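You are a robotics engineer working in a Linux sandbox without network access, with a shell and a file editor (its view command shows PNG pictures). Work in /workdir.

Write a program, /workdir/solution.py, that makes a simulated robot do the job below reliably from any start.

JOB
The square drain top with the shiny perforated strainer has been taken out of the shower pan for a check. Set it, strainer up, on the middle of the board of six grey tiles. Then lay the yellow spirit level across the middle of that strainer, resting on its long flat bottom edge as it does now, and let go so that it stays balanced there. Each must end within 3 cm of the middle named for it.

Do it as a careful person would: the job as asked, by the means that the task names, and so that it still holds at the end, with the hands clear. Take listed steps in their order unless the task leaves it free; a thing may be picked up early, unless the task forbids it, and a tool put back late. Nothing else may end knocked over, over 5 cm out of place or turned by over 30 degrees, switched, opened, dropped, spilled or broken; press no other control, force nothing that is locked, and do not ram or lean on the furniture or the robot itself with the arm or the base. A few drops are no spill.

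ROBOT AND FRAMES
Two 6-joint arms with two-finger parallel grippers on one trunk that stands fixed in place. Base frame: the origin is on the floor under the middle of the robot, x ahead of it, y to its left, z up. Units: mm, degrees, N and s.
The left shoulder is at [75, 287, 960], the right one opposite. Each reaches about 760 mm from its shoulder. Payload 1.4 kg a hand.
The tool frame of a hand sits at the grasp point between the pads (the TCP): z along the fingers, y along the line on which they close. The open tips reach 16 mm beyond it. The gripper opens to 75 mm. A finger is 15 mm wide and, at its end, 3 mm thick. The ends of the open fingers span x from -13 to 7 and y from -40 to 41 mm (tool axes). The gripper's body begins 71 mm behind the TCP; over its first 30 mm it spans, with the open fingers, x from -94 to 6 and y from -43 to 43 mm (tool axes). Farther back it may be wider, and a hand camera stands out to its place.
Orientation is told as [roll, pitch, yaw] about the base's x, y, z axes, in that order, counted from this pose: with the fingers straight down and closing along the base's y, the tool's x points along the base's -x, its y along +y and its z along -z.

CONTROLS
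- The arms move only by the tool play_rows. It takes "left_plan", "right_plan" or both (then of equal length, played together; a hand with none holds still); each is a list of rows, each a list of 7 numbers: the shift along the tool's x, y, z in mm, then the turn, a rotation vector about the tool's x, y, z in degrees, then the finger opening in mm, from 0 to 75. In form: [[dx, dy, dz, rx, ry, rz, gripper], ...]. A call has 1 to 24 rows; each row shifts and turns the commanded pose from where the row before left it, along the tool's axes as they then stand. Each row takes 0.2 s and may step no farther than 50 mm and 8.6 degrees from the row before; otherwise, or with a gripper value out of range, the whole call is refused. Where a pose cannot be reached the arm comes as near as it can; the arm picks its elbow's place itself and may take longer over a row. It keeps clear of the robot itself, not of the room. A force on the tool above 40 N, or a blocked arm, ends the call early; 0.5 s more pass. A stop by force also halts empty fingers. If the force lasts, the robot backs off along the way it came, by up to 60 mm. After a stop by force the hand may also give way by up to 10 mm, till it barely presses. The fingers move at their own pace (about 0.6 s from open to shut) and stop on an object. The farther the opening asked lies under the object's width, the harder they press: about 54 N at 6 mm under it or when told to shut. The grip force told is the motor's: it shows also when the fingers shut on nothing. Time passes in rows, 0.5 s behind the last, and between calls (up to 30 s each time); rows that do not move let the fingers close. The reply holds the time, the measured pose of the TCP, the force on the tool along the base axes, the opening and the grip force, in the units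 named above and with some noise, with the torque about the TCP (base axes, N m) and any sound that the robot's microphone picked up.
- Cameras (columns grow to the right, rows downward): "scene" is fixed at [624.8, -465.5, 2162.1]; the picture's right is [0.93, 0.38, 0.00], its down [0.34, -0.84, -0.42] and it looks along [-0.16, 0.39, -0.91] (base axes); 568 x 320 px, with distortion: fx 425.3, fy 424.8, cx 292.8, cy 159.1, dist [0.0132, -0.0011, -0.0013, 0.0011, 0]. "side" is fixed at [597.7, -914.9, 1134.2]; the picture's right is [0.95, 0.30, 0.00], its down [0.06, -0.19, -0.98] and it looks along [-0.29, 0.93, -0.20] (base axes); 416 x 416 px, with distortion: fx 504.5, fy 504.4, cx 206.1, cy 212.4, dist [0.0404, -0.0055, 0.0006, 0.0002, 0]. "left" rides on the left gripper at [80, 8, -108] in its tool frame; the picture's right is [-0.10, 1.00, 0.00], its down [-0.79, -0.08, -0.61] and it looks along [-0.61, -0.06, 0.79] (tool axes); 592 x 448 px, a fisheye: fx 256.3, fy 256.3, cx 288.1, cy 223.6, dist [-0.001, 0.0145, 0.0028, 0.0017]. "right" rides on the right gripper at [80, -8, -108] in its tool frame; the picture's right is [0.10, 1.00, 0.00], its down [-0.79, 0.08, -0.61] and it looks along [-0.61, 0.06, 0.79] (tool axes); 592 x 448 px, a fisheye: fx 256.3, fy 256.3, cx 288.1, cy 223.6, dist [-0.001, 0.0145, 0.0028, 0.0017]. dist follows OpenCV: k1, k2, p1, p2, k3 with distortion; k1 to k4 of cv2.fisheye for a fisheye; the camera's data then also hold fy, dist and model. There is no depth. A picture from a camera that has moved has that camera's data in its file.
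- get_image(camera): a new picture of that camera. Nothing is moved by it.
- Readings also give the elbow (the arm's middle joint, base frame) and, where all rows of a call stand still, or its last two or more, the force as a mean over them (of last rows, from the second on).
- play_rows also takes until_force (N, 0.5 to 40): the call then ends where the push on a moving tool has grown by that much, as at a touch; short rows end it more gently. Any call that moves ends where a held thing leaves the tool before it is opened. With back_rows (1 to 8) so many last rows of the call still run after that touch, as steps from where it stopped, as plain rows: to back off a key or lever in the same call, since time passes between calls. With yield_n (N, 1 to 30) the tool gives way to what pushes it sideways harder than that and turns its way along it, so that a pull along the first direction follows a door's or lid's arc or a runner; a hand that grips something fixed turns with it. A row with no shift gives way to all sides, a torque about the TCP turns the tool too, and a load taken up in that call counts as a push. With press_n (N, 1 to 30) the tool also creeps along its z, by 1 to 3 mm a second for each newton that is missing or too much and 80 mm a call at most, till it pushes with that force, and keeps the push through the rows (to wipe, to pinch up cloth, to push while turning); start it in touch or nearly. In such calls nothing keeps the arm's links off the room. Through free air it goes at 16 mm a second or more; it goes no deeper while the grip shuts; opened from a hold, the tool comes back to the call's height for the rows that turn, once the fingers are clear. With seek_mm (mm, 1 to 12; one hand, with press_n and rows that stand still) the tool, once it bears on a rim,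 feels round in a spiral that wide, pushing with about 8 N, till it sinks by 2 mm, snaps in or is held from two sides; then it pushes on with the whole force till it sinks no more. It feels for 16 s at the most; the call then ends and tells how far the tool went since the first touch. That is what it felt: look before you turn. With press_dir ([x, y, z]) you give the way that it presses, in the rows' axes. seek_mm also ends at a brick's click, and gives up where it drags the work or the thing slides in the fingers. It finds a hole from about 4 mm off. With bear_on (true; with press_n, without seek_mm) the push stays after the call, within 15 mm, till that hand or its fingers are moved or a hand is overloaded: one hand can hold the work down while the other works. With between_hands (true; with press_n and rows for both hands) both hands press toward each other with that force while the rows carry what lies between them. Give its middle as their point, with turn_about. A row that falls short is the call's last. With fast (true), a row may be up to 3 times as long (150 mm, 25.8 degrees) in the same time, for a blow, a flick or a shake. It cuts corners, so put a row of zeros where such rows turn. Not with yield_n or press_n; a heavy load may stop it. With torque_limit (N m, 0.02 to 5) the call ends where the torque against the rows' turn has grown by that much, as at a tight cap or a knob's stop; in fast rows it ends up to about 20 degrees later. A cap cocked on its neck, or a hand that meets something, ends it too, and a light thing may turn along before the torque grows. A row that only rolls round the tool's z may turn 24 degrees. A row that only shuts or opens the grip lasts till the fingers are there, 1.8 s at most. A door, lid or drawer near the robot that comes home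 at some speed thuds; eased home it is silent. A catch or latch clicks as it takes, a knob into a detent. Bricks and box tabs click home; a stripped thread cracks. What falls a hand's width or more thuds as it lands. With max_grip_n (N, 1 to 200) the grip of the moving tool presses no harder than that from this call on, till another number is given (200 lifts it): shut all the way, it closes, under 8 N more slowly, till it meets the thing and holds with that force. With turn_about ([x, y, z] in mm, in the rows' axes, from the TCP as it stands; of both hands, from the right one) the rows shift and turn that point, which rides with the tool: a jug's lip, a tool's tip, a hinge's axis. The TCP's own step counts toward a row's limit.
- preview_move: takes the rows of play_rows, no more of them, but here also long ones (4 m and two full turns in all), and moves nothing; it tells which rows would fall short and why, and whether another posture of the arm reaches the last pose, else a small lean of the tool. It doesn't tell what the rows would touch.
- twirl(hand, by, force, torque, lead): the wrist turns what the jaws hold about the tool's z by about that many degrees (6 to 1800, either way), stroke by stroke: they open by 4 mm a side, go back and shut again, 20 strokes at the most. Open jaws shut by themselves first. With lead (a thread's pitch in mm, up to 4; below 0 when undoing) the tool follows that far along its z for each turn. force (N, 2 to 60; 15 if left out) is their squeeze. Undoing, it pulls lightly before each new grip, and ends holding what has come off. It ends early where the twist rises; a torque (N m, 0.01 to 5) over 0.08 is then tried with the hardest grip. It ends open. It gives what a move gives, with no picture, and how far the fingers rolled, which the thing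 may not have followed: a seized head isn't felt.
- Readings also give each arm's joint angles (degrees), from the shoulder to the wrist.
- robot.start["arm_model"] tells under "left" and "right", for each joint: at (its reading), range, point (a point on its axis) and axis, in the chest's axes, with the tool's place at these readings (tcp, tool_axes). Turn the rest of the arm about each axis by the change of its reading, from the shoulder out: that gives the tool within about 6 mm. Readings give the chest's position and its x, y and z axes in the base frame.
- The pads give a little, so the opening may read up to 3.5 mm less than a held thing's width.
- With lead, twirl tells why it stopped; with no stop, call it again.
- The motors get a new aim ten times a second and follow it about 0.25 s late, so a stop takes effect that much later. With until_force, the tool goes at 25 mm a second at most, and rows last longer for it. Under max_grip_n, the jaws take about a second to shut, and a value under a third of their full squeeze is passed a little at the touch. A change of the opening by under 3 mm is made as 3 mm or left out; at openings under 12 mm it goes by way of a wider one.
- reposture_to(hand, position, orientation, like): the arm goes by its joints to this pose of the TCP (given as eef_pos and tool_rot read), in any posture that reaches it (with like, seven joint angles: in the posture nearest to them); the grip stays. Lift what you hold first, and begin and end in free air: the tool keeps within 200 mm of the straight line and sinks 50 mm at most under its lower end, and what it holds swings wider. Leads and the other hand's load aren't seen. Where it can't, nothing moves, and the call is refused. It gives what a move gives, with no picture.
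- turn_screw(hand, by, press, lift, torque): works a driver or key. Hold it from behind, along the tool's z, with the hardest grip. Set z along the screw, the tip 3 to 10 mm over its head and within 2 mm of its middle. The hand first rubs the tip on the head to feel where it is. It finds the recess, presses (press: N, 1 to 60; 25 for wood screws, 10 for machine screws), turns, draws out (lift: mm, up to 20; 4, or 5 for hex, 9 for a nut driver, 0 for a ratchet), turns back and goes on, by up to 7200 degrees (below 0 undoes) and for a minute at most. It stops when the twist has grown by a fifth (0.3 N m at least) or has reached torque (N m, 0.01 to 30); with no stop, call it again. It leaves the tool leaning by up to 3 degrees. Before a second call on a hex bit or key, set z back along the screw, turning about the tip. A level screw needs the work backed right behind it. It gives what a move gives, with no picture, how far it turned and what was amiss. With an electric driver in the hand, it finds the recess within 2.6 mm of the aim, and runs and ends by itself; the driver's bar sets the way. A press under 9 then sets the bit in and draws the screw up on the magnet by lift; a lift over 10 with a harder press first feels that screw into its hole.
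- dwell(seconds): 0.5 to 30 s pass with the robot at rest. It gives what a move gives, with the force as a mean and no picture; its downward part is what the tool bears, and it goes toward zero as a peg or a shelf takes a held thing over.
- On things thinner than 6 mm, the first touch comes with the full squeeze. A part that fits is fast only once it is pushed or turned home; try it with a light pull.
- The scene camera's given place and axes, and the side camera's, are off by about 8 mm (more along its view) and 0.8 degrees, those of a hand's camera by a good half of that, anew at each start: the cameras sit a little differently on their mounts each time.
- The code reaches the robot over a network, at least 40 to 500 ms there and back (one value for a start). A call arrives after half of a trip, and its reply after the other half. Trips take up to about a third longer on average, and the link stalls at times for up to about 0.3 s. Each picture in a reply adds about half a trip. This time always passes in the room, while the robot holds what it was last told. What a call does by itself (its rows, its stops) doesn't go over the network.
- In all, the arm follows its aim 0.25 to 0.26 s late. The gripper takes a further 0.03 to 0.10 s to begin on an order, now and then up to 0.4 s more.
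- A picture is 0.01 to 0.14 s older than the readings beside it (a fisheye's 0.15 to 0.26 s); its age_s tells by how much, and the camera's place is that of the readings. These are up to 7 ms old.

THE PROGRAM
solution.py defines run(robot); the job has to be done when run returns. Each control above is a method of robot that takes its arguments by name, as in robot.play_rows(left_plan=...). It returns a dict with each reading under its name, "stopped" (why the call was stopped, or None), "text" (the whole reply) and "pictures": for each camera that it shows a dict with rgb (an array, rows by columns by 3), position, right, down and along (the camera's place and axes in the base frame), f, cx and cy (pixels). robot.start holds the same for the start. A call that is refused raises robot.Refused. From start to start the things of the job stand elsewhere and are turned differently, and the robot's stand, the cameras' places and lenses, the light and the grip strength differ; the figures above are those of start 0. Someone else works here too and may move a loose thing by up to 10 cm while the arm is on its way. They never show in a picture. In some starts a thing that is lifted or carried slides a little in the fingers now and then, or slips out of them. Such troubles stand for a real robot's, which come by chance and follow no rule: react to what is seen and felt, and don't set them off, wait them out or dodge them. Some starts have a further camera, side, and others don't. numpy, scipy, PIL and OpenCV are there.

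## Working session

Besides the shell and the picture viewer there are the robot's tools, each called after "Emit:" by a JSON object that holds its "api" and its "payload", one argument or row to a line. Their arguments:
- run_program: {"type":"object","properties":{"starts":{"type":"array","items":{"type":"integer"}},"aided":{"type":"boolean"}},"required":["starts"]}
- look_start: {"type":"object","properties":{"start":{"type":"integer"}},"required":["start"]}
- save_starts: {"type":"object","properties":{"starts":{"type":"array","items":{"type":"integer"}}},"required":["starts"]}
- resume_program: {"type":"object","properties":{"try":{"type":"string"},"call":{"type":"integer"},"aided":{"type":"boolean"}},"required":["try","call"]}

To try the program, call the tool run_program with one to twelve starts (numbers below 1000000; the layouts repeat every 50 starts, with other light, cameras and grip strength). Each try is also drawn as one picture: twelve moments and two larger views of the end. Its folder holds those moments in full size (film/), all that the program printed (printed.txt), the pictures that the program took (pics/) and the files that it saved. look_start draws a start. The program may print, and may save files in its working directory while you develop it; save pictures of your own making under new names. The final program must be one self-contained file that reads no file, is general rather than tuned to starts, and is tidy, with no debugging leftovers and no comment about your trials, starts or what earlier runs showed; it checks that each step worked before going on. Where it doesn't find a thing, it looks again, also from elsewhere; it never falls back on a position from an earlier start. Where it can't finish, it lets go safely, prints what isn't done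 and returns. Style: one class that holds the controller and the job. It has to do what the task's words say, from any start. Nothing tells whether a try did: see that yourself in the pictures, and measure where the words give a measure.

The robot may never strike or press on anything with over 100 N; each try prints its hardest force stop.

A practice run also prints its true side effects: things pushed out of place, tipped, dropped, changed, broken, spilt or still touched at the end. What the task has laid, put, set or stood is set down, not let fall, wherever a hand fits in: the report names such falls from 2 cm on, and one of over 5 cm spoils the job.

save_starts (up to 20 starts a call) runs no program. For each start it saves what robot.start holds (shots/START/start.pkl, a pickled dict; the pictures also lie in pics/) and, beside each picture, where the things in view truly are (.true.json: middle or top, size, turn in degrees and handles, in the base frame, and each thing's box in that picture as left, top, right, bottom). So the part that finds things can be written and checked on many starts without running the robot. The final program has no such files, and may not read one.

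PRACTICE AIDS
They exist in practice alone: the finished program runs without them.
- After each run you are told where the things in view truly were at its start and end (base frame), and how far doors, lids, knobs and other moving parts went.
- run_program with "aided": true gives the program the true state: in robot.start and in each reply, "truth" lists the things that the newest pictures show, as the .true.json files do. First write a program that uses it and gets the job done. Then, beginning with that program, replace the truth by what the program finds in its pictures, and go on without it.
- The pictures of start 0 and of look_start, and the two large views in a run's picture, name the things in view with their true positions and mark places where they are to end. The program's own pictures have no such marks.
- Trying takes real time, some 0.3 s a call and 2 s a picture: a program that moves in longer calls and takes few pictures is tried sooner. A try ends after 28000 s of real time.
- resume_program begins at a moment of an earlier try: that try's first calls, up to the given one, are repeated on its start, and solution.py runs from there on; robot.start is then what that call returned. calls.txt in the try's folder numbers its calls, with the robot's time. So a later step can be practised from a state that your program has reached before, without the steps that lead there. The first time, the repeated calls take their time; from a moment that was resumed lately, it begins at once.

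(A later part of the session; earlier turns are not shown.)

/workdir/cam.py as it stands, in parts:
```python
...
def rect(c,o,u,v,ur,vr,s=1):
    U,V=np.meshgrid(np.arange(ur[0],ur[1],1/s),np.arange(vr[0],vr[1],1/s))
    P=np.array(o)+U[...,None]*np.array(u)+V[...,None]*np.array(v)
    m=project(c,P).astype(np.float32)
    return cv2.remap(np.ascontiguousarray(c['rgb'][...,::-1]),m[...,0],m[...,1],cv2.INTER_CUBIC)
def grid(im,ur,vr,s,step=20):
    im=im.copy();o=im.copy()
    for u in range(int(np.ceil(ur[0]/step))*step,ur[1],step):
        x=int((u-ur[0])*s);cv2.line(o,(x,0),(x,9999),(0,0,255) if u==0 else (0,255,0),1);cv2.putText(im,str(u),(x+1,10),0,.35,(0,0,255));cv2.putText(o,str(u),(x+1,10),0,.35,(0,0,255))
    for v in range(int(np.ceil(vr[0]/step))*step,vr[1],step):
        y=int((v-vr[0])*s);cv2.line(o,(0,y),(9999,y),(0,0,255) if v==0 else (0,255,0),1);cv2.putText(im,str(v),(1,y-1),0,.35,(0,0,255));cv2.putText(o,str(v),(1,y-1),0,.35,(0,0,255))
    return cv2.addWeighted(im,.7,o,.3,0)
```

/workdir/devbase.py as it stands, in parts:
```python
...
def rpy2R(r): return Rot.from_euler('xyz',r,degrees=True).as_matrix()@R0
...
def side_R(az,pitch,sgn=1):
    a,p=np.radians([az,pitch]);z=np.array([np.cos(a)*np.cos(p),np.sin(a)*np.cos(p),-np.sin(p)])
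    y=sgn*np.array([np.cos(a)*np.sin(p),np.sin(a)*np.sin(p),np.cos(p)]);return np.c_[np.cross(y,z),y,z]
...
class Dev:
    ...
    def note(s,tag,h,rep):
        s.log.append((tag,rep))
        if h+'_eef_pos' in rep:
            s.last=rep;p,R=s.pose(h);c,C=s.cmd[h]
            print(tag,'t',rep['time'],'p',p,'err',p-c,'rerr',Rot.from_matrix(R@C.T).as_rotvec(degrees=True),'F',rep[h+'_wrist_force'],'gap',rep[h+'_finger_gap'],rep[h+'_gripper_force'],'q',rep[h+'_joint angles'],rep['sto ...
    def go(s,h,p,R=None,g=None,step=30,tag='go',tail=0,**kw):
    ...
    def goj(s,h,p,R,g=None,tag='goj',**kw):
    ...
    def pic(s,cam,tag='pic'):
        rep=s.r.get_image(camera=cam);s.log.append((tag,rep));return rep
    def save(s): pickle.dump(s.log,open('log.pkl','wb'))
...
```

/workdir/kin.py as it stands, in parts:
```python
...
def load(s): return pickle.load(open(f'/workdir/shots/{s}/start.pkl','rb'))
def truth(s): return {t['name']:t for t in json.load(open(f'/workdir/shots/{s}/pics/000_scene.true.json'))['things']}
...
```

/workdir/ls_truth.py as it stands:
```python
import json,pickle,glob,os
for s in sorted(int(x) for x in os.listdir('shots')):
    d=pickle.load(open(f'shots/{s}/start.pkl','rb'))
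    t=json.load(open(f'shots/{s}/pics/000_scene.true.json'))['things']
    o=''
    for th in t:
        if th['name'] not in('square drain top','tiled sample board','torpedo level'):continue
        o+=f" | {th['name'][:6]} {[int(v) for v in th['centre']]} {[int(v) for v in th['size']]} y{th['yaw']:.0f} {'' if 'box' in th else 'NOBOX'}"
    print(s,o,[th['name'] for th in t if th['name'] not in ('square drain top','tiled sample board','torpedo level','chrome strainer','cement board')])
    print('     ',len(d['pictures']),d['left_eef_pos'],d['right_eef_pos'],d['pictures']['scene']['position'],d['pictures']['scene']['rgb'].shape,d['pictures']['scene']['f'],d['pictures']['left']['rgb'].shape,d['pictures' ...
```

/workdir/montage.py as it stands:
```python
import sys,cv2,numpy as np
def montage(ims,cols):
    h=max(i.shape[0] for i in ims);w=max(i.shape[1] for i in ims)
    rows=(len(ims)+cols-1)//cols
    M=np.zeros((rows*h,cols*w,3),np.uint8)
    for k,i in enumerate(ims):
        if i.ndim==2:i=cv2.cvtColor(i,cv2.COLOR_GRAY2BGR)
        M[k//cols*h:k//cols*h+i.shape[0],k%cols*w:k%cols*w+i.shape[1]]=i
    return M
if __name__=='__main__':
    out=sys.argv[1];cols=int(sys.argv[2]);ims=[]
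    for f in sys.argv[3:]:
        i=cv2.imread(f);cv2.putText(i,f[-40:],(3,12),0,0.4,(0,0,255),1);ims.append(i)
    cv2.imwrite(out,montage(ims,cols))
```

View /workdir/tmp/m1.png

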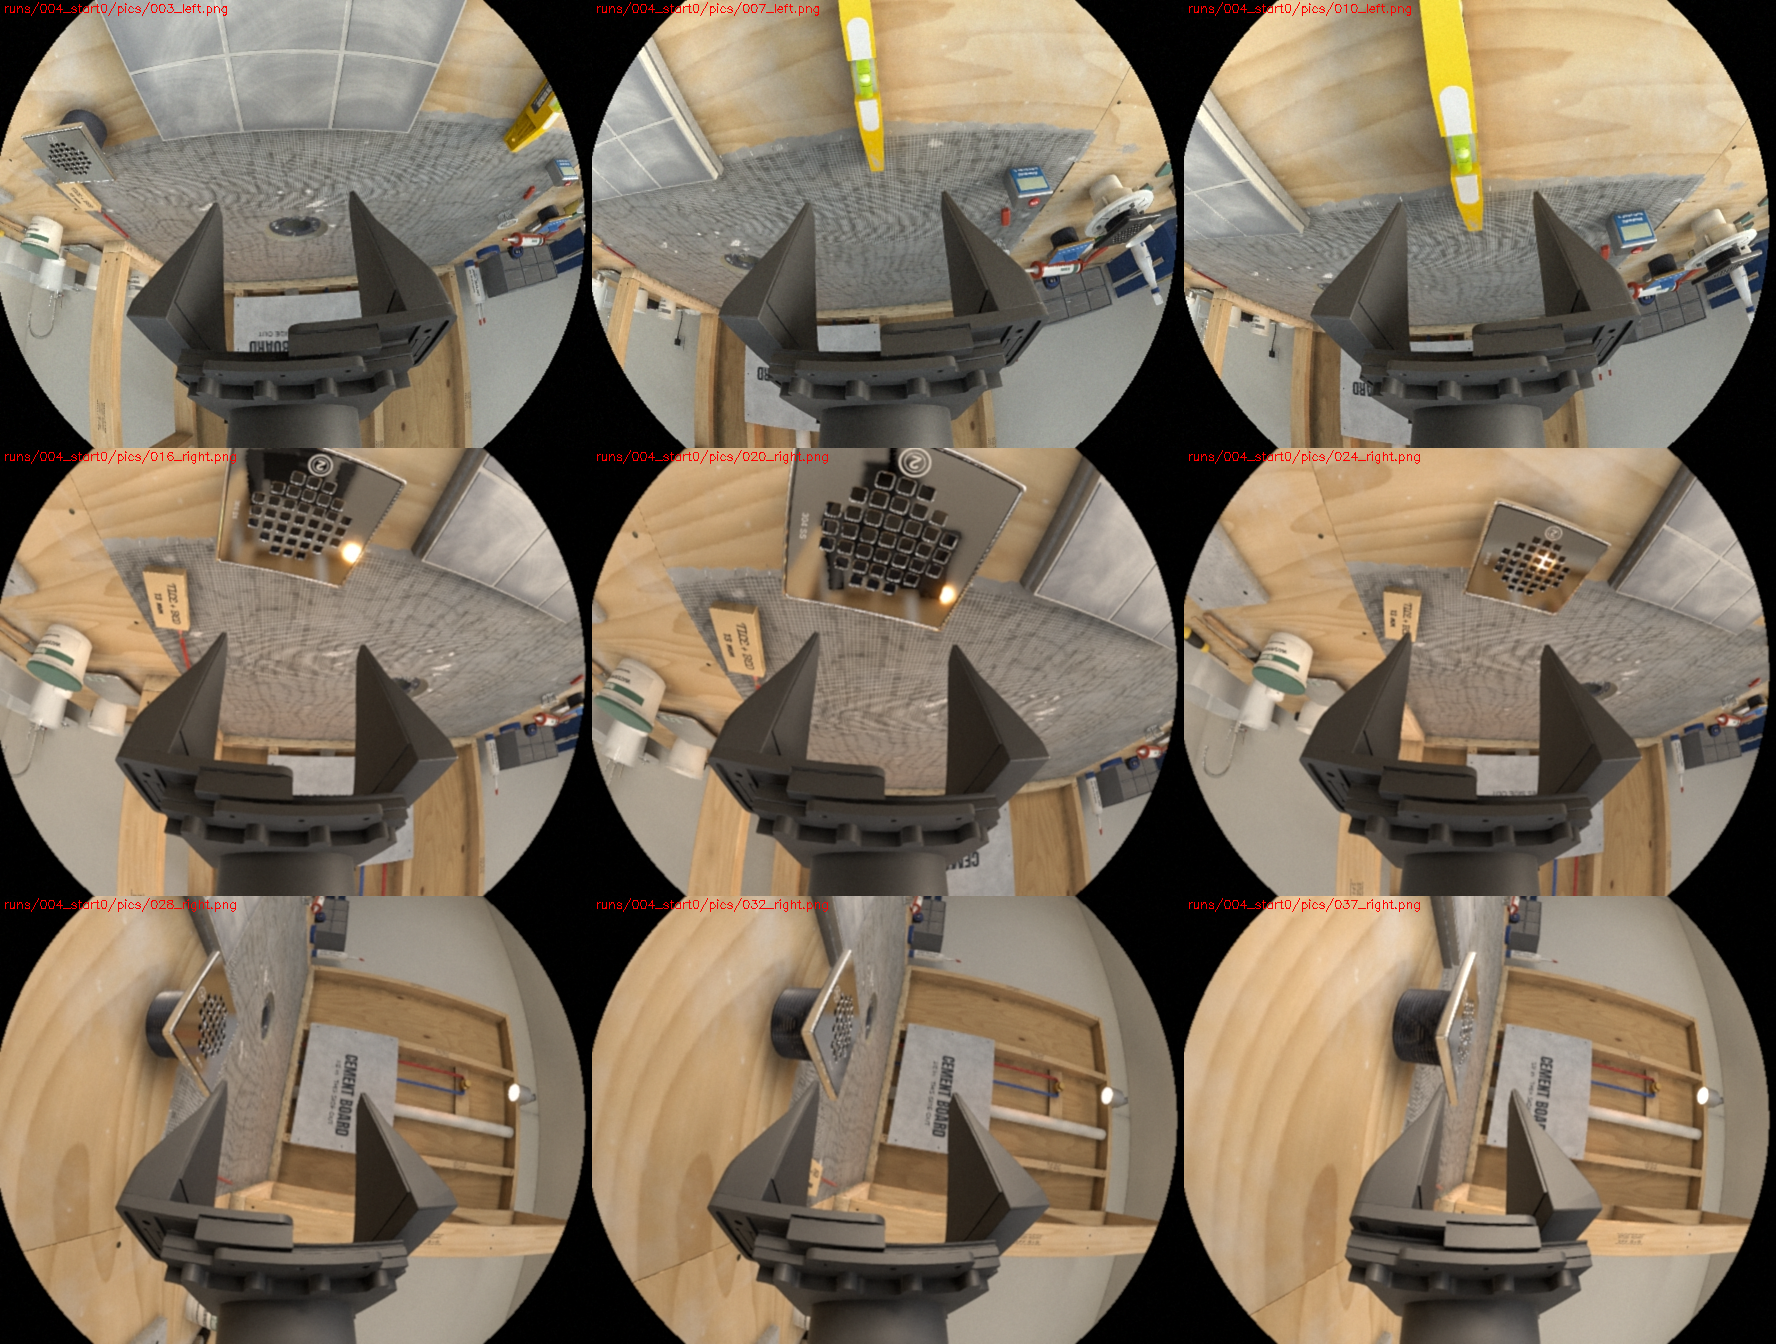

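View /workdir/tmp/m2.png

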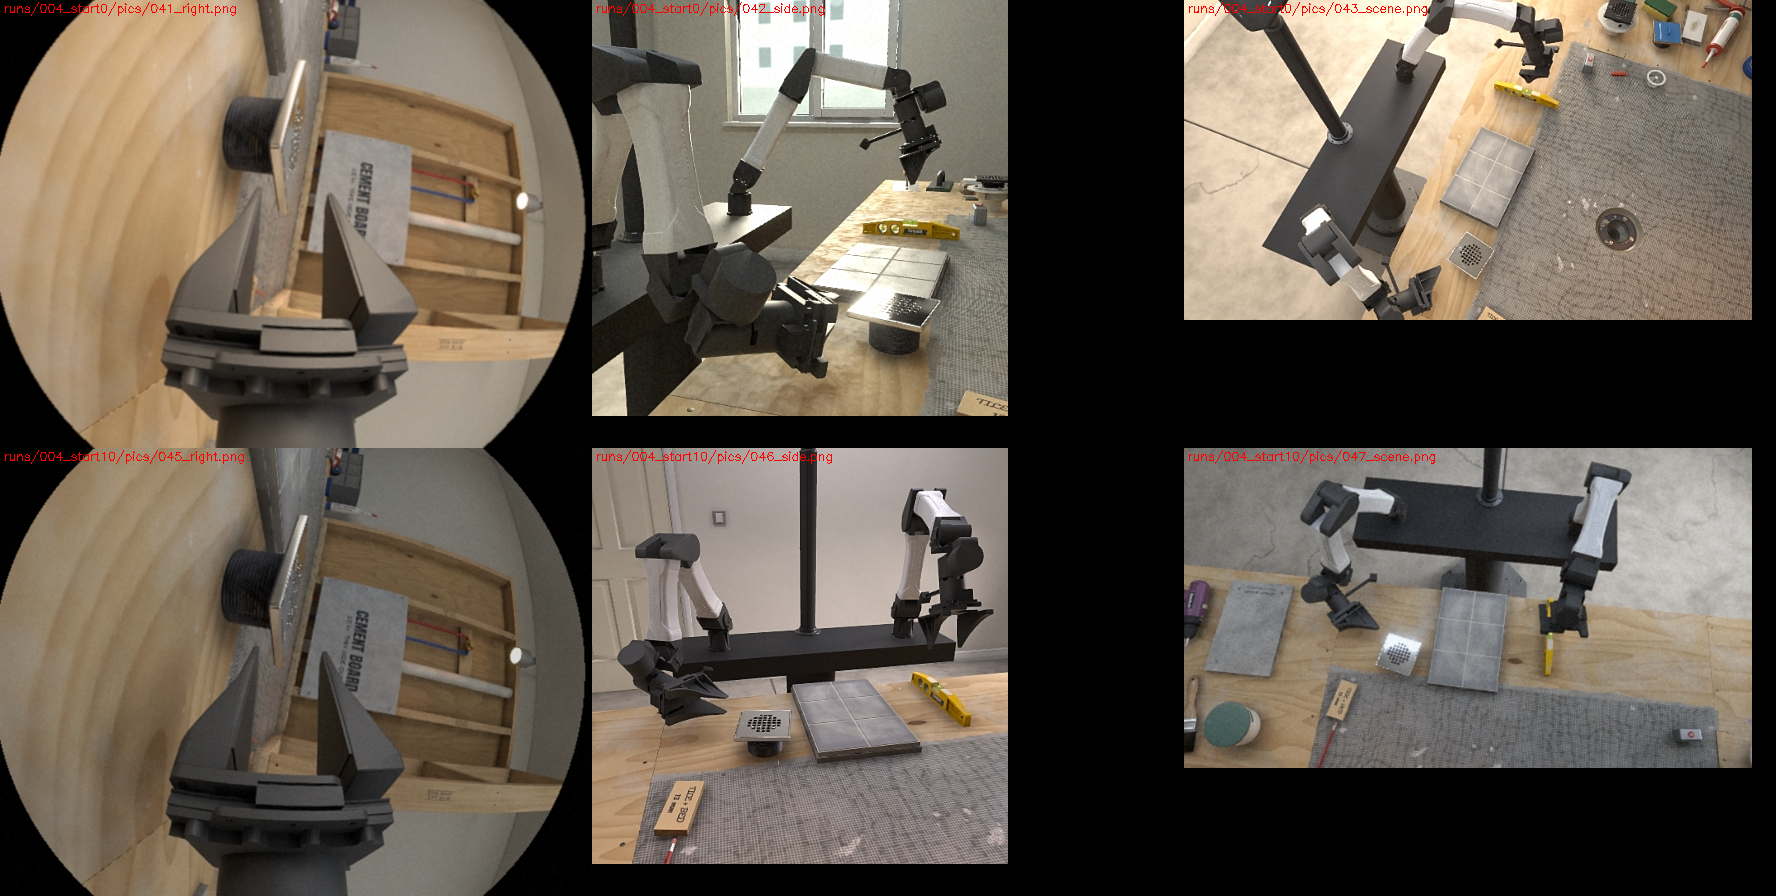

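```bash
cd /workdir; cat > t2.py <<'E'
from kin import *;from cam import *;from montage import montage
L=pickle.load(open('runs/004_start0/log.pkl','rb'))
P=[(k,c) for t,r in L[1:] for k,c in r.get('pictures',{}).items()]
R=[c for k,c in P if k=='right'];Lf=[c for k,c in P if k=='left']
a=cv2.resize(R[-1]['rgb'][40:230,200:340,::-1],None,fx=4.2,fy=4.2,interpolation=cv2.INTER_CUBIC)
b=cv2.resize(R[-3]['rgb'][30:220,160:300,::-1],None,fx=4.2,fy=4.2,interpolation=cv2.INTER_CUBIC)
im=rect(R[2],[530,-220,858],[0,1,0],[1,0,0],(-90,90),(-90,90),4);c=grid(im,(-90,90),(-90,90),4)
cv2.imwrite('tmp/m1.png',np.hstack([a,b,cv2.resize(c,(798,798))]))
d=load(7);t=truth(7)['torpedo level']['centre']
im=rect(d['pictures']['side'],[t[0],t[1]+10,800],[1,0,0],[0,0,-1],(-150,150),(-70,30),5);c=grid(im,(-150,150),(-70,30),5,10)
im=rect(Lf[0],[481,65,823],[0,1,0],[1,0,0],(-200,200),(-60,140),3.75);e=grid(im,(-200,200),(-60,140),3.75,20)
cv2.imwrite('tmp/m2.png',np.vstack([c,e]))
E
python3 t2.py
```

```text
(no output)
```

View /workdir/tmp/m1.png

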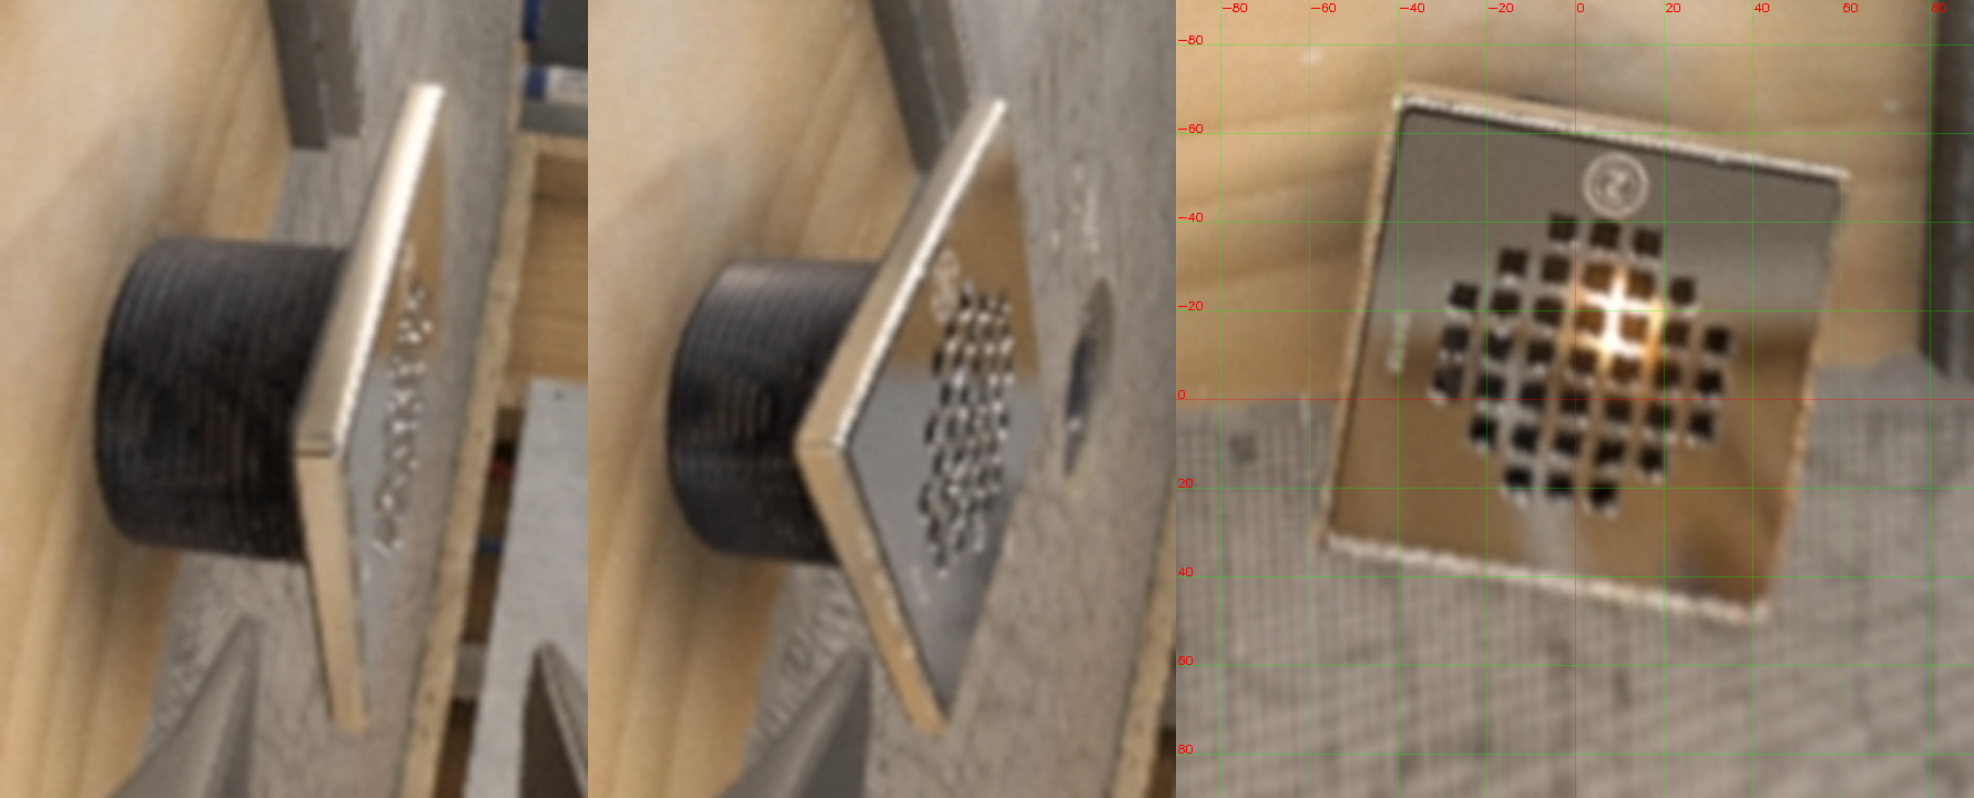

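View /workdir/tmp/m2.png

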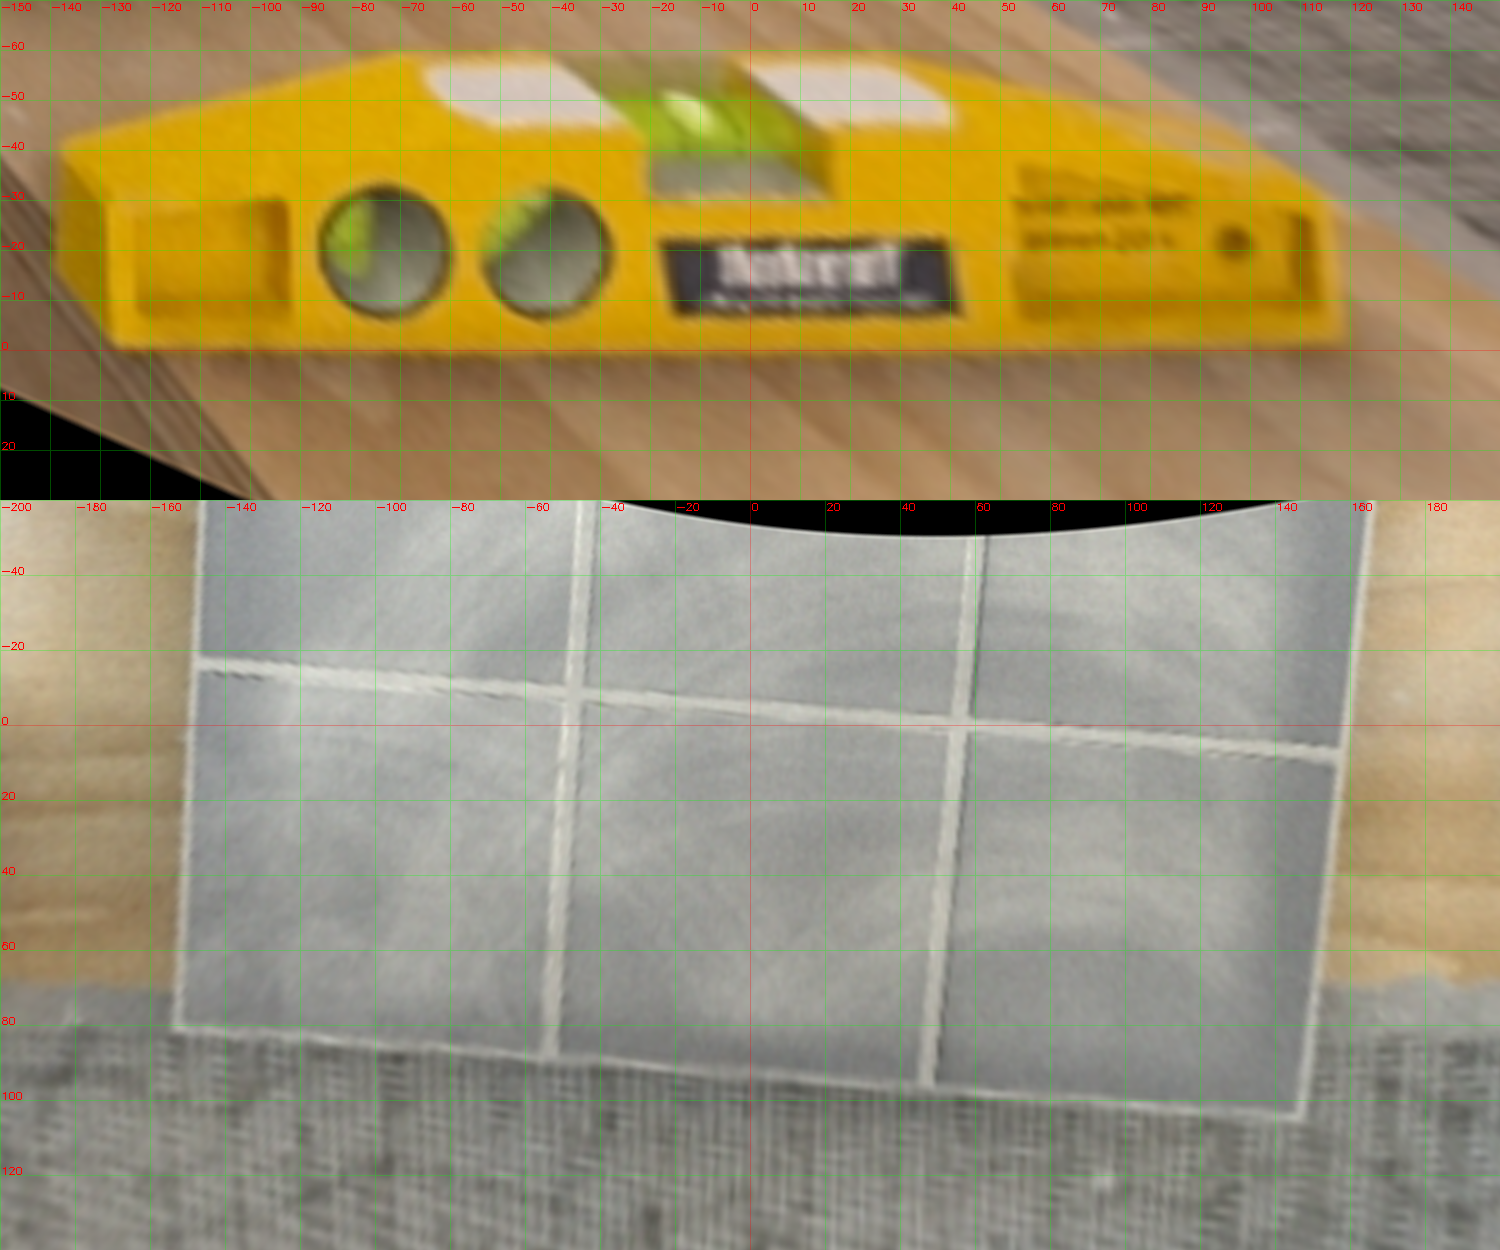

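```bash
cd /workdir; cat > exp3.py <<'E'
def run(robot):
    D=Dev(robot)
    try:
        T=D.truth();c=np.array(T['square drain top']['centre']);b=np.array(T['tiled sample board']['centre']);l=np.array(T['torpedo level']['centre'])
        def pics(*a):
            for x in a:
                r=D.pic(x)
            for t in r['truth']:
                if t['name'][:4] in('squa','chro'):print('   ',t['name'],t['centre'],t['yaw'],t['tilt'],t['foot_top_z'])
        h='right'
        D.goj('left',[300,420,1020],rpy2R([0,-15,0]))
        az=46
        R=side_R(az,7);u=np.array([np.cos(np.radians(az)),np.sin(np.radians(az)),0])
        p=np.r_[c[:2],0]-120*u
        D.goj(h,p+[0,0,950],R,g=36)
        D.go(h,p+[0,0,856],R,step=20);pics('right','side')
        p=np.r_[c[:2],0]-56*u
        D.go(h,p+[0,0,853],R,step=10);pics('right','side')
        D.go(h,p+[0,0,853],R,g=0,tail=3);pics('right','side')
        D.go(h,p+[0,0,905],R,step=8);pics('right','side')
        D.note('dwell',h,robot.dwell(seconds=1))
        az=78
        R=side_R(az,7);u=np.array([np.cos(np.radians(az)),np.sin(np.radians(az)),0])
        p=np.r_[b[:2],0]-56*u
        D.go(h,p+[0,0,905],R,step=15);pics('right','side','scene')
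        for z in (895,890,885,880,875,870):
            D.go(h,p+[0,0,z],R,step=3,tail=2);pics('right')
        D.go(h,p+[0,0,875],R,g=36,tail=3);pics('right','side')
        D.go(h,p+[0,0,880]-70*u,R,step=10);pics('right','side','scene')
    finally: D.save()
E
cat devbase.py exp3.py > solution.py
```

```text
(no output)
```

Emit:
{"api": "run_program", "payload": {
  "starts": [2],
  "aided": true
}}

```text
start 2: the program ran to its end; ended at 42 s after 39 calls; force stops 0; side effects: none; picture: runs/005_start2/film.png
truly, at the start (base frame, mm): square drain top middle [580.0, -220.0, 829.0], turned -90.0 degrees; tiled sample board middle [477.0, 112.0, 812.0], turned -164.0 degrees; torpedo level middle [544.0, 347.0, 821.0], turned 0.0 degrees; cement board middle [530.0, -705.0, 806.0], turned -90.0 degrees; chrome strainer middle [580.0, -220.0, 856.0], turned -90.0 degrees
truly, at the end (base frame, mm): square drain top middle [482.0, 114.0, 852.0], turned -63.0 degrees; tiled sample board middle [477.0, 112.0, 812.0], turned -164.0 degrees; torpedo level middle [544.0, 347.0, 821.0], turned 0.0 degrees; chrome strainer middle [482.0, 114.0, 880.0], turned -63.0 degrees
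0.2, 37.5, 79.8] None []
    square drain top [479.0, 112.0, 859.0] -62.0 10 [815.0, 902.0]
    chrome strainer [480.0, 116.0, 886.0] -62.0 10 [870.0, 901.0]
go t 29.7 p [463.6  55.5 892.3] err [-1.8 -1.7 -2.7] rerr [-0.8  0.9 -0.3] F [-3.6, -1.6, 2.5] gap 8.6 50.2 q [24.2, 50.1, 0.0, 105.1, -51.9, 37.2, 80.0] None []
    square drain top [480.0, 113.0, 858.0] -61.0 9 [815.0, 900.0]
    chrome strainer [481.0, 117.0, 885.0] -61.0 9 [871.0, 899.0]
go t 31.3 p [464.2  55.8 890.9] err [-1.2 -1.4  0.9] rerr [-0.4  0.1 -0.1] F [-2.4, -2.2, 3.1] gap 8.6 50.0 q [24.2, 50.8, 0.0, 104.9, -53.2, 36.9, 80.0] None []
    square drain top [480.0, 114.0, 857.0] -61.0 8 [816.0, 899.0]
    chrome strainer [481.0, 118.0, 884.0] -61.0 8 [871.0, 898.0]
go t 32.8 p [463.8  56.  890. ] err [-1.6 -1.2  5. ] rerr [-0.  -0.7  0.1] F [-4.1, -2.1, 2.8] gap 8.6 49.7 q [24.2, 51.3, 0.0, 104.9, -54.6, 36.8, 80.0] None []
    square drain top [480.0, 114.0, 857.0] -61.0 8 [817.0, 897.0]
    chrome strainer [481.0, 118.0, 884.0] -61.0 7 [872.0, 896.0]
go t 34.4 p [464.4  56.9 888.7] err [-1.  -0.3  8.7] rerr [ 0.4 -1.2  0.4] F [-2.7, -2.1, 3.2] gap 8.6 49.8 q [24.2, 52.1, 0.0, 104.3, -55.6, 36.5, 80.2] None []
    square drain top [481.0, 116.0, 857.0] -61.0 7 [817.0, 896.0]
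    chrome strainer [481.0, 119.0, 884.0] -61.0 7 [873.0, 895.0]
go t 35.9 p [464.8  57.5 887.2] err [-0.6  0.3 12.2] rerr [ 0.8 -1.8  0.5] F [-3.5, -3.4, 3.9] gap 8.6 50.2 q [24.2, 52.8, 0.0, 104.0, -57.0, 36.3, 80.4] None []
    square drain top [482.0, 116.0, 856.0] -61.0 6 [818.0, 894.0]
    chrome strainer [481.0, 119.0, 883.0] -61.0 6 [873.0, 894.0]
go t 37.5 p [465.2  58.  886.3] err [-0.2  0.8 16.3] rerr [ 1.3 -2.1  0.6] F [-4.2, -2.7, 4.9] gap 8.6 50.2 q [24.2, 53.4, 0.0, 103.8, -58.1, 36.1, 80.8] None []
    square drain top [482.0, 117.0, 856.0] -61.0 6 [819.0, 893.0]
    chrome strainer [481.0, 120.0, 883.0] -61.0 6 [874.0, 893.0]
go t 39.1 p [465.2  57.2 880.3] err [-0.2 -0.   5.3] rerr [ 0.6 -0.6  0.5] F [-0.7, 0.1, 1.0] gap 35.6 0.2 q [24.2, 53.8, 0.0, 103.6, -56.8, 36.1, 80.9] None []
    square drain top [482.0, 114.0, 852.0] -63.0 0 [823.0, 881.0]
    chrome strainer [482.0, 114.0, 880.0] -63.0 0 [878.0, 881.0]
go t 41.6 p [451.1 -10.8 874.4] err [ 0.3  0.4 -5.6] rerr [-0.2  1.1 -0.1] F [4.0, 2.4, -2.7] gap 35.6 0.1 q [16.5, 49.1, 0.0, 114.6, -58.4, 29.3, 77.6] None []
    square drain top [482.0, 114.0, 852.0] -63.0 0 [823.0, 881.0]
    chrome strainer [482.0, 114.0, 880.0] -63.0 0 [878.0, 881.0]
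```

```bash
cd /workdir; head -24 runs/005_start2/printed.txt | grep -v chrome | cut -c1-150; cd runs/005_start2/pics;  python3 ../../../montage.py ../../../tmp/m1.png 4 $(ls *right.png | sed -n '3,5p;6p') $(ls *side.png | sed -n '3,5p;6p')
```

```text
goj t 4.3 p [ 301.1  420.3 1018.5] err [ 1.1  0.3 -1.5] rerr [ 0.1  0.6 -0.1] F [3.4, 0.7, 1.9] gap 75.0 0.0 q [-26.4, -3.4, 0.0, 98.2, 72.1, 83.7, -2
goj t 9.8 p [ 518.1 -363.8  939.4] err [ 21.5 -57.5 -10.6] rerr [-22.7   3.7 -11.9] F [0.0, 0.1, 1.9] gap 36.0 0.2 q [-26.2, 22.9, 0.0, 114.4, -9.1, 4
goj t 12.4 p [ 498.2 -308.1  953.6] err [ 1.6 -1.8  3.6] rerr [-0.5 -0.6 -0.5] F [-0.2, -0.8, 4.1] gap 36.0 0.1 q [-23.9, 29.9, 0.0, 122.9, -44.0, 21.
go t 14.0 p [ 496.1 -306.6  857.1] err [-0.5 -0.3  1.1] rerr [-0.   0.1 -0.3] F [-2.7, 0.6, 3.5] gap 36.0 0.1 q [-23.8, 48.5, 0.0, 122.5, -61.4, 21.6,
    square drain top [580.0, -220.0, 829.0] -90.0 0 [800.0, 858.0]
go t 16.3 p [ 539.1 -261.6  857. ] err [-2.  -1.3  4. ] rerr [-0.1 -0.4  0.2] F [-5.8, -0.6, 3.6] gap 36.0 0.0 q [-15.6, 52.3, 0.0, 115.3, -63.6, 29.0
    square drain top [580.0, -220.0, 829.0] -90.0 0 [800.0, 858.0]
go t 18.2 p [ 540.8 -261.   858.3] err [-0.3 -0.7  5.3] rerr [-0.3 -0.9  0.4] F [-1.4, 0.7, 2.0] gap 8.6 50.0 q [-15.5, 52.3, 0.0, 114.8, -63.4, 28.8,
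    square drain top [581.0, -219.0, 832.0] -90.0 5 [796.0, 868.0]
go t 20.5 p [ 539.2 -260.9  889.4] err [ -1.9  -0.6 -15.6] rerr [ 0.5  2.8 -0.4] F [3.1, -1.5, -5.4] gap 8.6 50.0 q [-15.5, 44.6, 0.0, 116.6, -53.7, 2
    square drain top [578.0, -220.0, 859.0] -90.0 8 [818.0, 900.0]
dwell t 22.4 p [ 539.2 -260.8  889.3] err [ -1.9  -0.5 -15.7] rerr [ 0.5  2.8 -0.4] F [2.5, -1.2, -4.8] gap 8.6 49.6 q [-15.5, 44.6, 0.0, 116.7, -53.7
go t 27.4 p [462.3  54.6 895.3] err [-3.1 -2.6 -9.7] rerr [-1.5  1.8 -0.6] F [-4.8, -3.0, 1.7] gap 8.6 50.3 q [24.2, 48.8, 0.0, 105.8, -50.2, 37.5, 79
    square drain top [479.0, 112.0, 859.0] -62.0 10 [815.0, 902.0]
go t 29.7 p [463.6  55.5 892.3] err [-1.8 -1.7 -2.7] rerr [-0.8  0.9 -0.3] F [-3.6, -1.6, 2.5] gap 8.6 50.2 q [24.2, 50.1, 0.0, 105.1, -51.9, 37.2, 80
    square drain top [480.0, 113.0, 858.0] -61.0 9 [815.0, 900.0]
go t 31.3 p [464.2  55.8 890.9] err [-1.2 -1.4  0.9] rerr [-0.4  0.1 -0.1] F [-2.4, -2.2, 3.1] gap 8.6 50.0 q [24.2, 50.8, 0.0, 104.9, -53.2, 36.9, 80
    square drain top [480.0, 114.0, 857.0] -61.0 8 [816.0, 899.0]
```

View /workdir/tmp/m1.png

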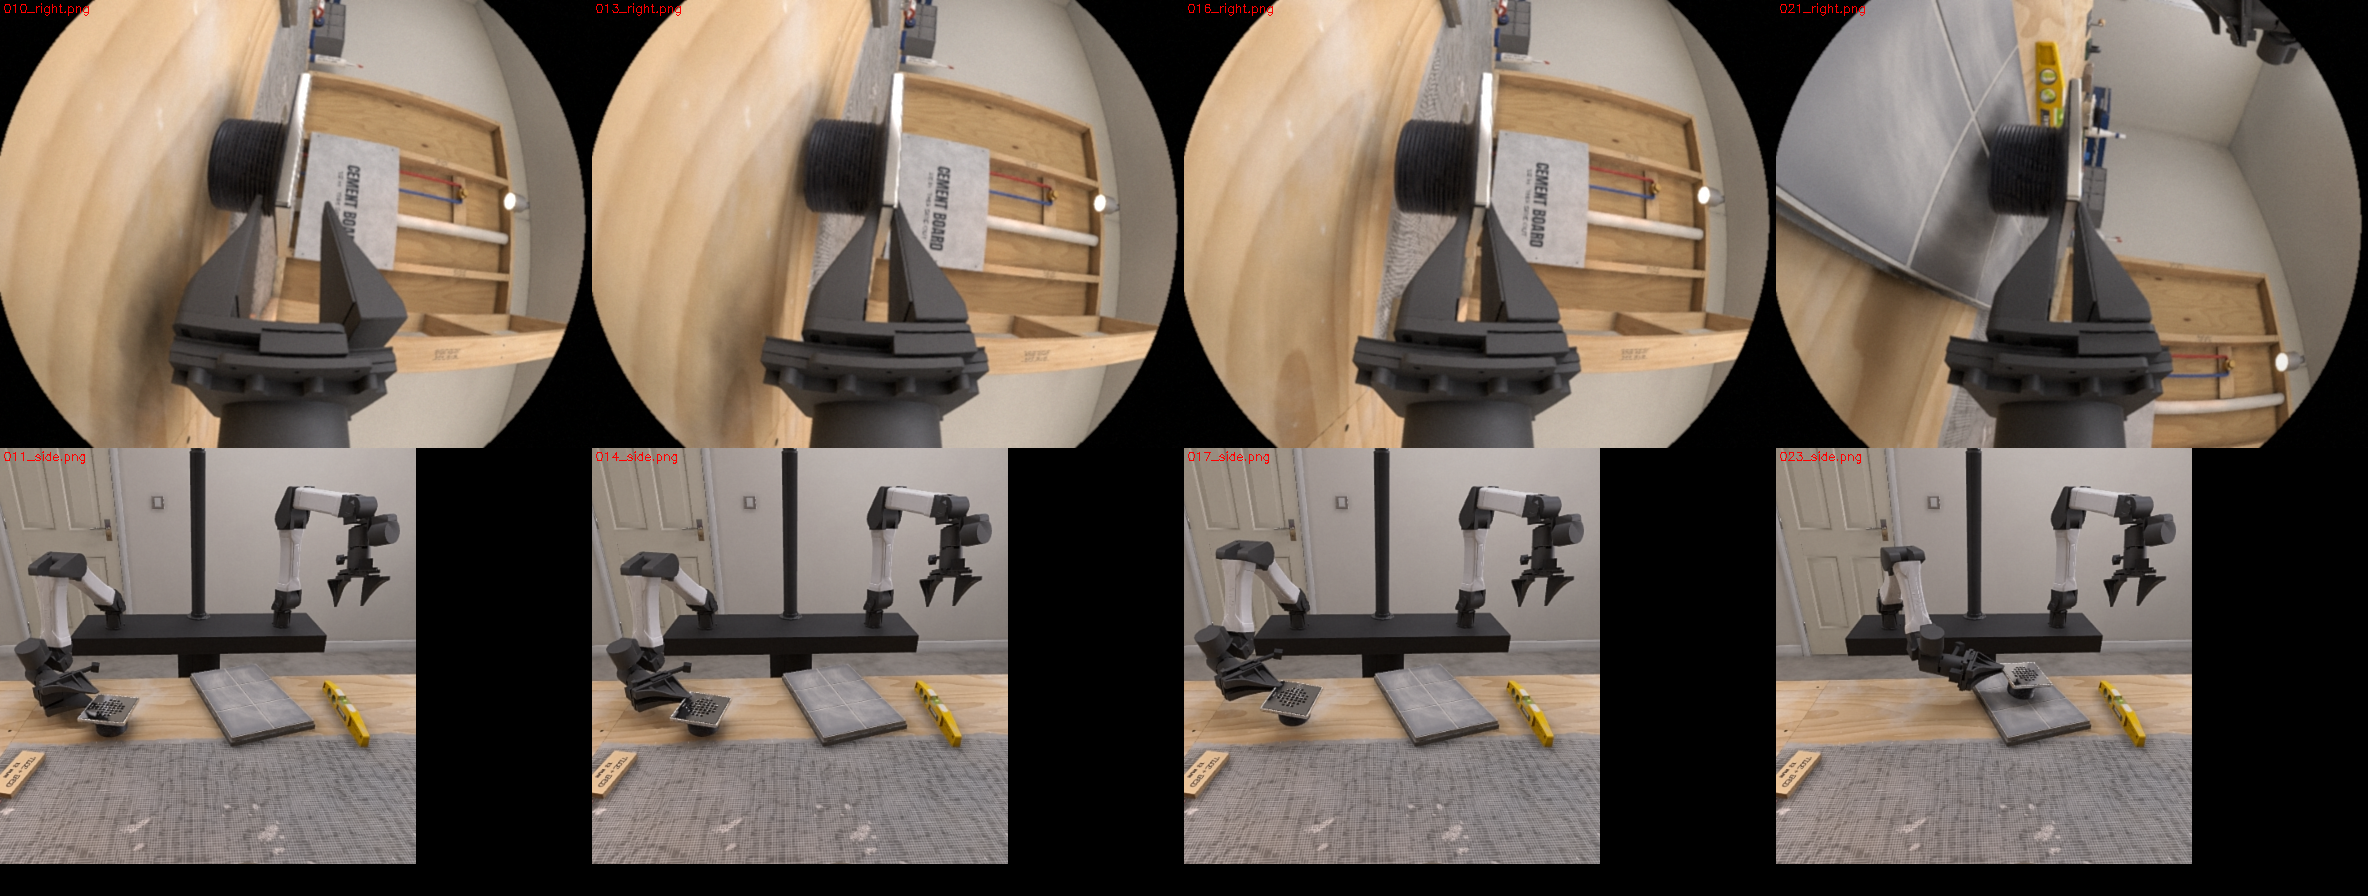

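Emit:
{"api": "save_starts", "payload": {
  "starts": [50,51,52,53,54,55,56,57,58,59,60,61,62,63,64,65,66,67,68,69]
}}

```text
shots/50: start.pkl, pics/000_scene.true.json, pics/000_right.true.json, pics/000_left.true.json, pics/000_side.true.json
shots/51: start.pkl, pics/000_scene.true.json, pics/000_right.true.json, pics/000_left.true.json, pics/000_side.true.json
shots/52: start.pkl, pics/000_scene.true.json, pics/000_right.true.json, pics/000_left.true.json, pics/000_side.true.json
shots/53: start.pkl, pics/000_scene.true.json, pics/000_right.true.json, pics/000_left.true.json, pics/000_side.true.json
shots/54: start.pkl, pics/000_scene.true.json, pics/000_right.true.json, pics/000_left.true.json, pics/000_side.true.json
shots/55: start.pkl, pics/000_scene.true.json, pics/000_right.true.json, pics/000_left.true.json, pics/000_side.true.json
shots/56: start.pkl, pics/000_scene.true.json, pics/000_right.true.json, pics/000_left.true.json, pics/000_side.true.json
shots/57: start.pkl, pics/000_scene.true.json, pics/000_right.true.json, pics/000_left.true.json, pics/000_side.true.json
shots/58: start.pkl, pics/000_scene.true.json, pics/000_right.true.json, pics/000_left.true.json, pics/000_side.true.json
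shots/59: start.pkl, pics/000_scene.true.json, pics/000_right.true.json, pics/000_left.true.json, pics/000_side.true.json
shots/60: start.pkl, pics/000_scene.true.json, pics/000_right.true.json, pics/000_left.true.json, pics/000_side.true.json
shots/61: start.pkl, pics/000_scene.true.json, pics/000_right.true.json, pics/000_left.true.json, pics/000_side.true.json
shots/62: start.pkl, pics/000_scene.true.json, pics/000_right.true.json, pics/000_left.true.json, pics/000_side.true.json
shots/63: start.pkl, pics/000_scene.true.json, pics/000_right.true.json, pics/000_left.true.json, pics/000_side.true.json
shots/64: start.pkl, pics/000_scene.true.json, pics/000_right.true.json, pics/000_left.true.json, pics/000_side.true.json
shots/65: start.pkl, pics/000_scene.true.json, pics/000_right.true.json, pics/000_left.true.json, pics/000_side.true.json
shots/66: start.pkl, pics/000_scene.true.json, pics/000_right.true.json, pics/000_left.true.json, pics/000_side.true.json
shots/67: start.pkl, pics/000_scene.true.json, pics/000_right.true.json, pics/000_left.true.json, pics/000_side.true.json
shots/68: start.pkl, pics/000_scene.true.json, pics/000_right.true.json, pics/000_left.true.json, pics/000_side.true.json
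shots/69: start.pkl, pics/000_scene.true.json, pics/000_right.true.json, pics/000_left.true.json, pics/000_side.true.json
```

Emit:
{"api": "save_starts", "payload": {
  "starts": [70,71,72,73,74,75,76,77,78,79,100,101,102,103,104,105,106,107,108,109]
}}

```text
shots/70: start.pkl, pics/000_scene.true.json, pics/000_right.true.json, pics/000_left.true.json, pics/000_side.true.json
shots/71: start.pkl, pics/000_scene.true.json, pics/000_right.true.json, pics/000_left.true.json, pics/000_side.true.json
shots/72: start.pkl, pics/000_scene.true.json, pics/000_right.true.json, pics/000_left.true.json, pics/000_side.true.json
shots/73: start.pkl, pics/000_scene.true.json, pics/000_right.true.json, pics/000_left.true.json, pics/000_side.true.json
shots/74: start.pkl, pics/000_scene.true.json, pics/000_right.true.json, pics/000_left.true.json, pics/000_side.true.json
shots/75: start.pkl, pics/000_scene.true.json, pics/000_right.true.json, pics/000_left.true.json, pics/000_side.true.json
shots/76: start.pkl, pics/000_scene.true.json, pics/000_right.true.json, pics/000_left.true.json, pics/000_side.true.json
shots/77: start.pkl, pics/000_scene.true.json, pics/000_right.true.json, pics/000_left.true.json, pics/000_side.true.json
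shots/78: start.pkl, pics/000_scene.true.json, pics/000_right.true.json, pics/000_left.true.json, pics/000_side.true.json
shots/79: start.pkl, pics/000_scene.true.json, pics/000_right.true.json, pics/000_left.true.json, pics/000_side.true.json
shots/100: start.pkl, pics/000_scene.true.json, pics/000_right.true.json, pics/000_left.true.json, pics/000_side.true.json
shots/101: start.pkl, pics/000_scene.true.json, pics/000_right.true.json, pics/000_left.true.json, pics/000_side.true.json
shots/102: start.pkl, pics/000_scene.true.json, pics/000_right.true.json, pics/000_left.true.json, pics/000_side.true.json
shots/103: start.pkl, pics/000_scene.true.json, pics/000_right.true.json, pics/000_left.true.json, pics/000_side.true.json
shots/104: start.pkl, pics/000_scene.true.json, pics/000_right.true.json, pics/000_left.true.json, pics/000_side.true.json
shots/105: start.pkl, pics/000_scene.true.json, pics/000_right.true.json, pics/000_left.true.json, pics/000_side.true.json
shots/106: start.pkl, pics/000_scene.true.json, pics/000_right.true.json, pics/000_left.true.json, pics/000_side.true.json
shots/107: start.pkl, pics/000_scene.true.json, pics/000_right.true.json, pics/000_left.true.json, pics/000_side.true.json
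shots/108: start.pkl, pics/000_scene.true.json, pics/000_right.true.json, pics/000_left.true.json, pics/000_side.true.json
shots/109: start.pkl, pics/000_scene.true.json, pics/000_right.true.json, pics/000_left.true.json, pics/000_side.true.json
```

```bash
cd /workdir; cat > t2.py <<'E'
from kin import *;from cam import *;from montage import montage
import os
ims=[]
for s in sorted(int(x) for x in os.listdir('shots')):
    d=load(s);c=truth(s)['square drain top']['centre']
    im=rect(d['pictures']['scene'],[c[0],c[1],858],[0,1,0],[1,0,0],(-100,100),(-100,100),.8);cv2.putText(im,str(s),(3,12),0,0.5,(0,0,255),1);ims.append(im)
cv2.imwrite('tmp/m1.png',montage(ims,10))
E
python3 t2.py; python3 ls_truth.py | tail -80 | grep -v square | awk '{print $1,$(NF-7),$(NF-6),$(NF-5),$(NF-4),$(NF-3),$(NF-2),$(NF-1),$NF}' | sort | awk '{print $1,$2,$3,$6,$7,$9}' | uniq -c;  python3 ls_truth.py | grep square | sed -n '31,34p'
```

```text
     40 4 (320, 568, (448, 592, 256.3
50  | square [530, -220, 829] [127, 127, 58] y-90  | tiled  [481, 65, 812] [320, 215, 24] y85  | torped [496, 420, 821] [250, 21, 43] y0  []
51  | square [580, -170, 829] [127, 127, 58] y-90  | tiled  [500, 139, 812] [320, 215, 24] y69  | torped [542, 463, 821] [250, 21, 43] y0  []
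52  | square [580, -220, 829] [127, 127, 58] y-90  | tiled  [477, 112, 812] [320, 215, 24] y-164  | torped [544, 347, 821] [250, 21, 43] y0  []
53  | square [580, -220, 829] [127, 127, 58] y-90  | tiled  [485, 12, 812] [320, 215, 24] y177  | torped [456, 303, 821] [250, 21, 43] y0  []
```

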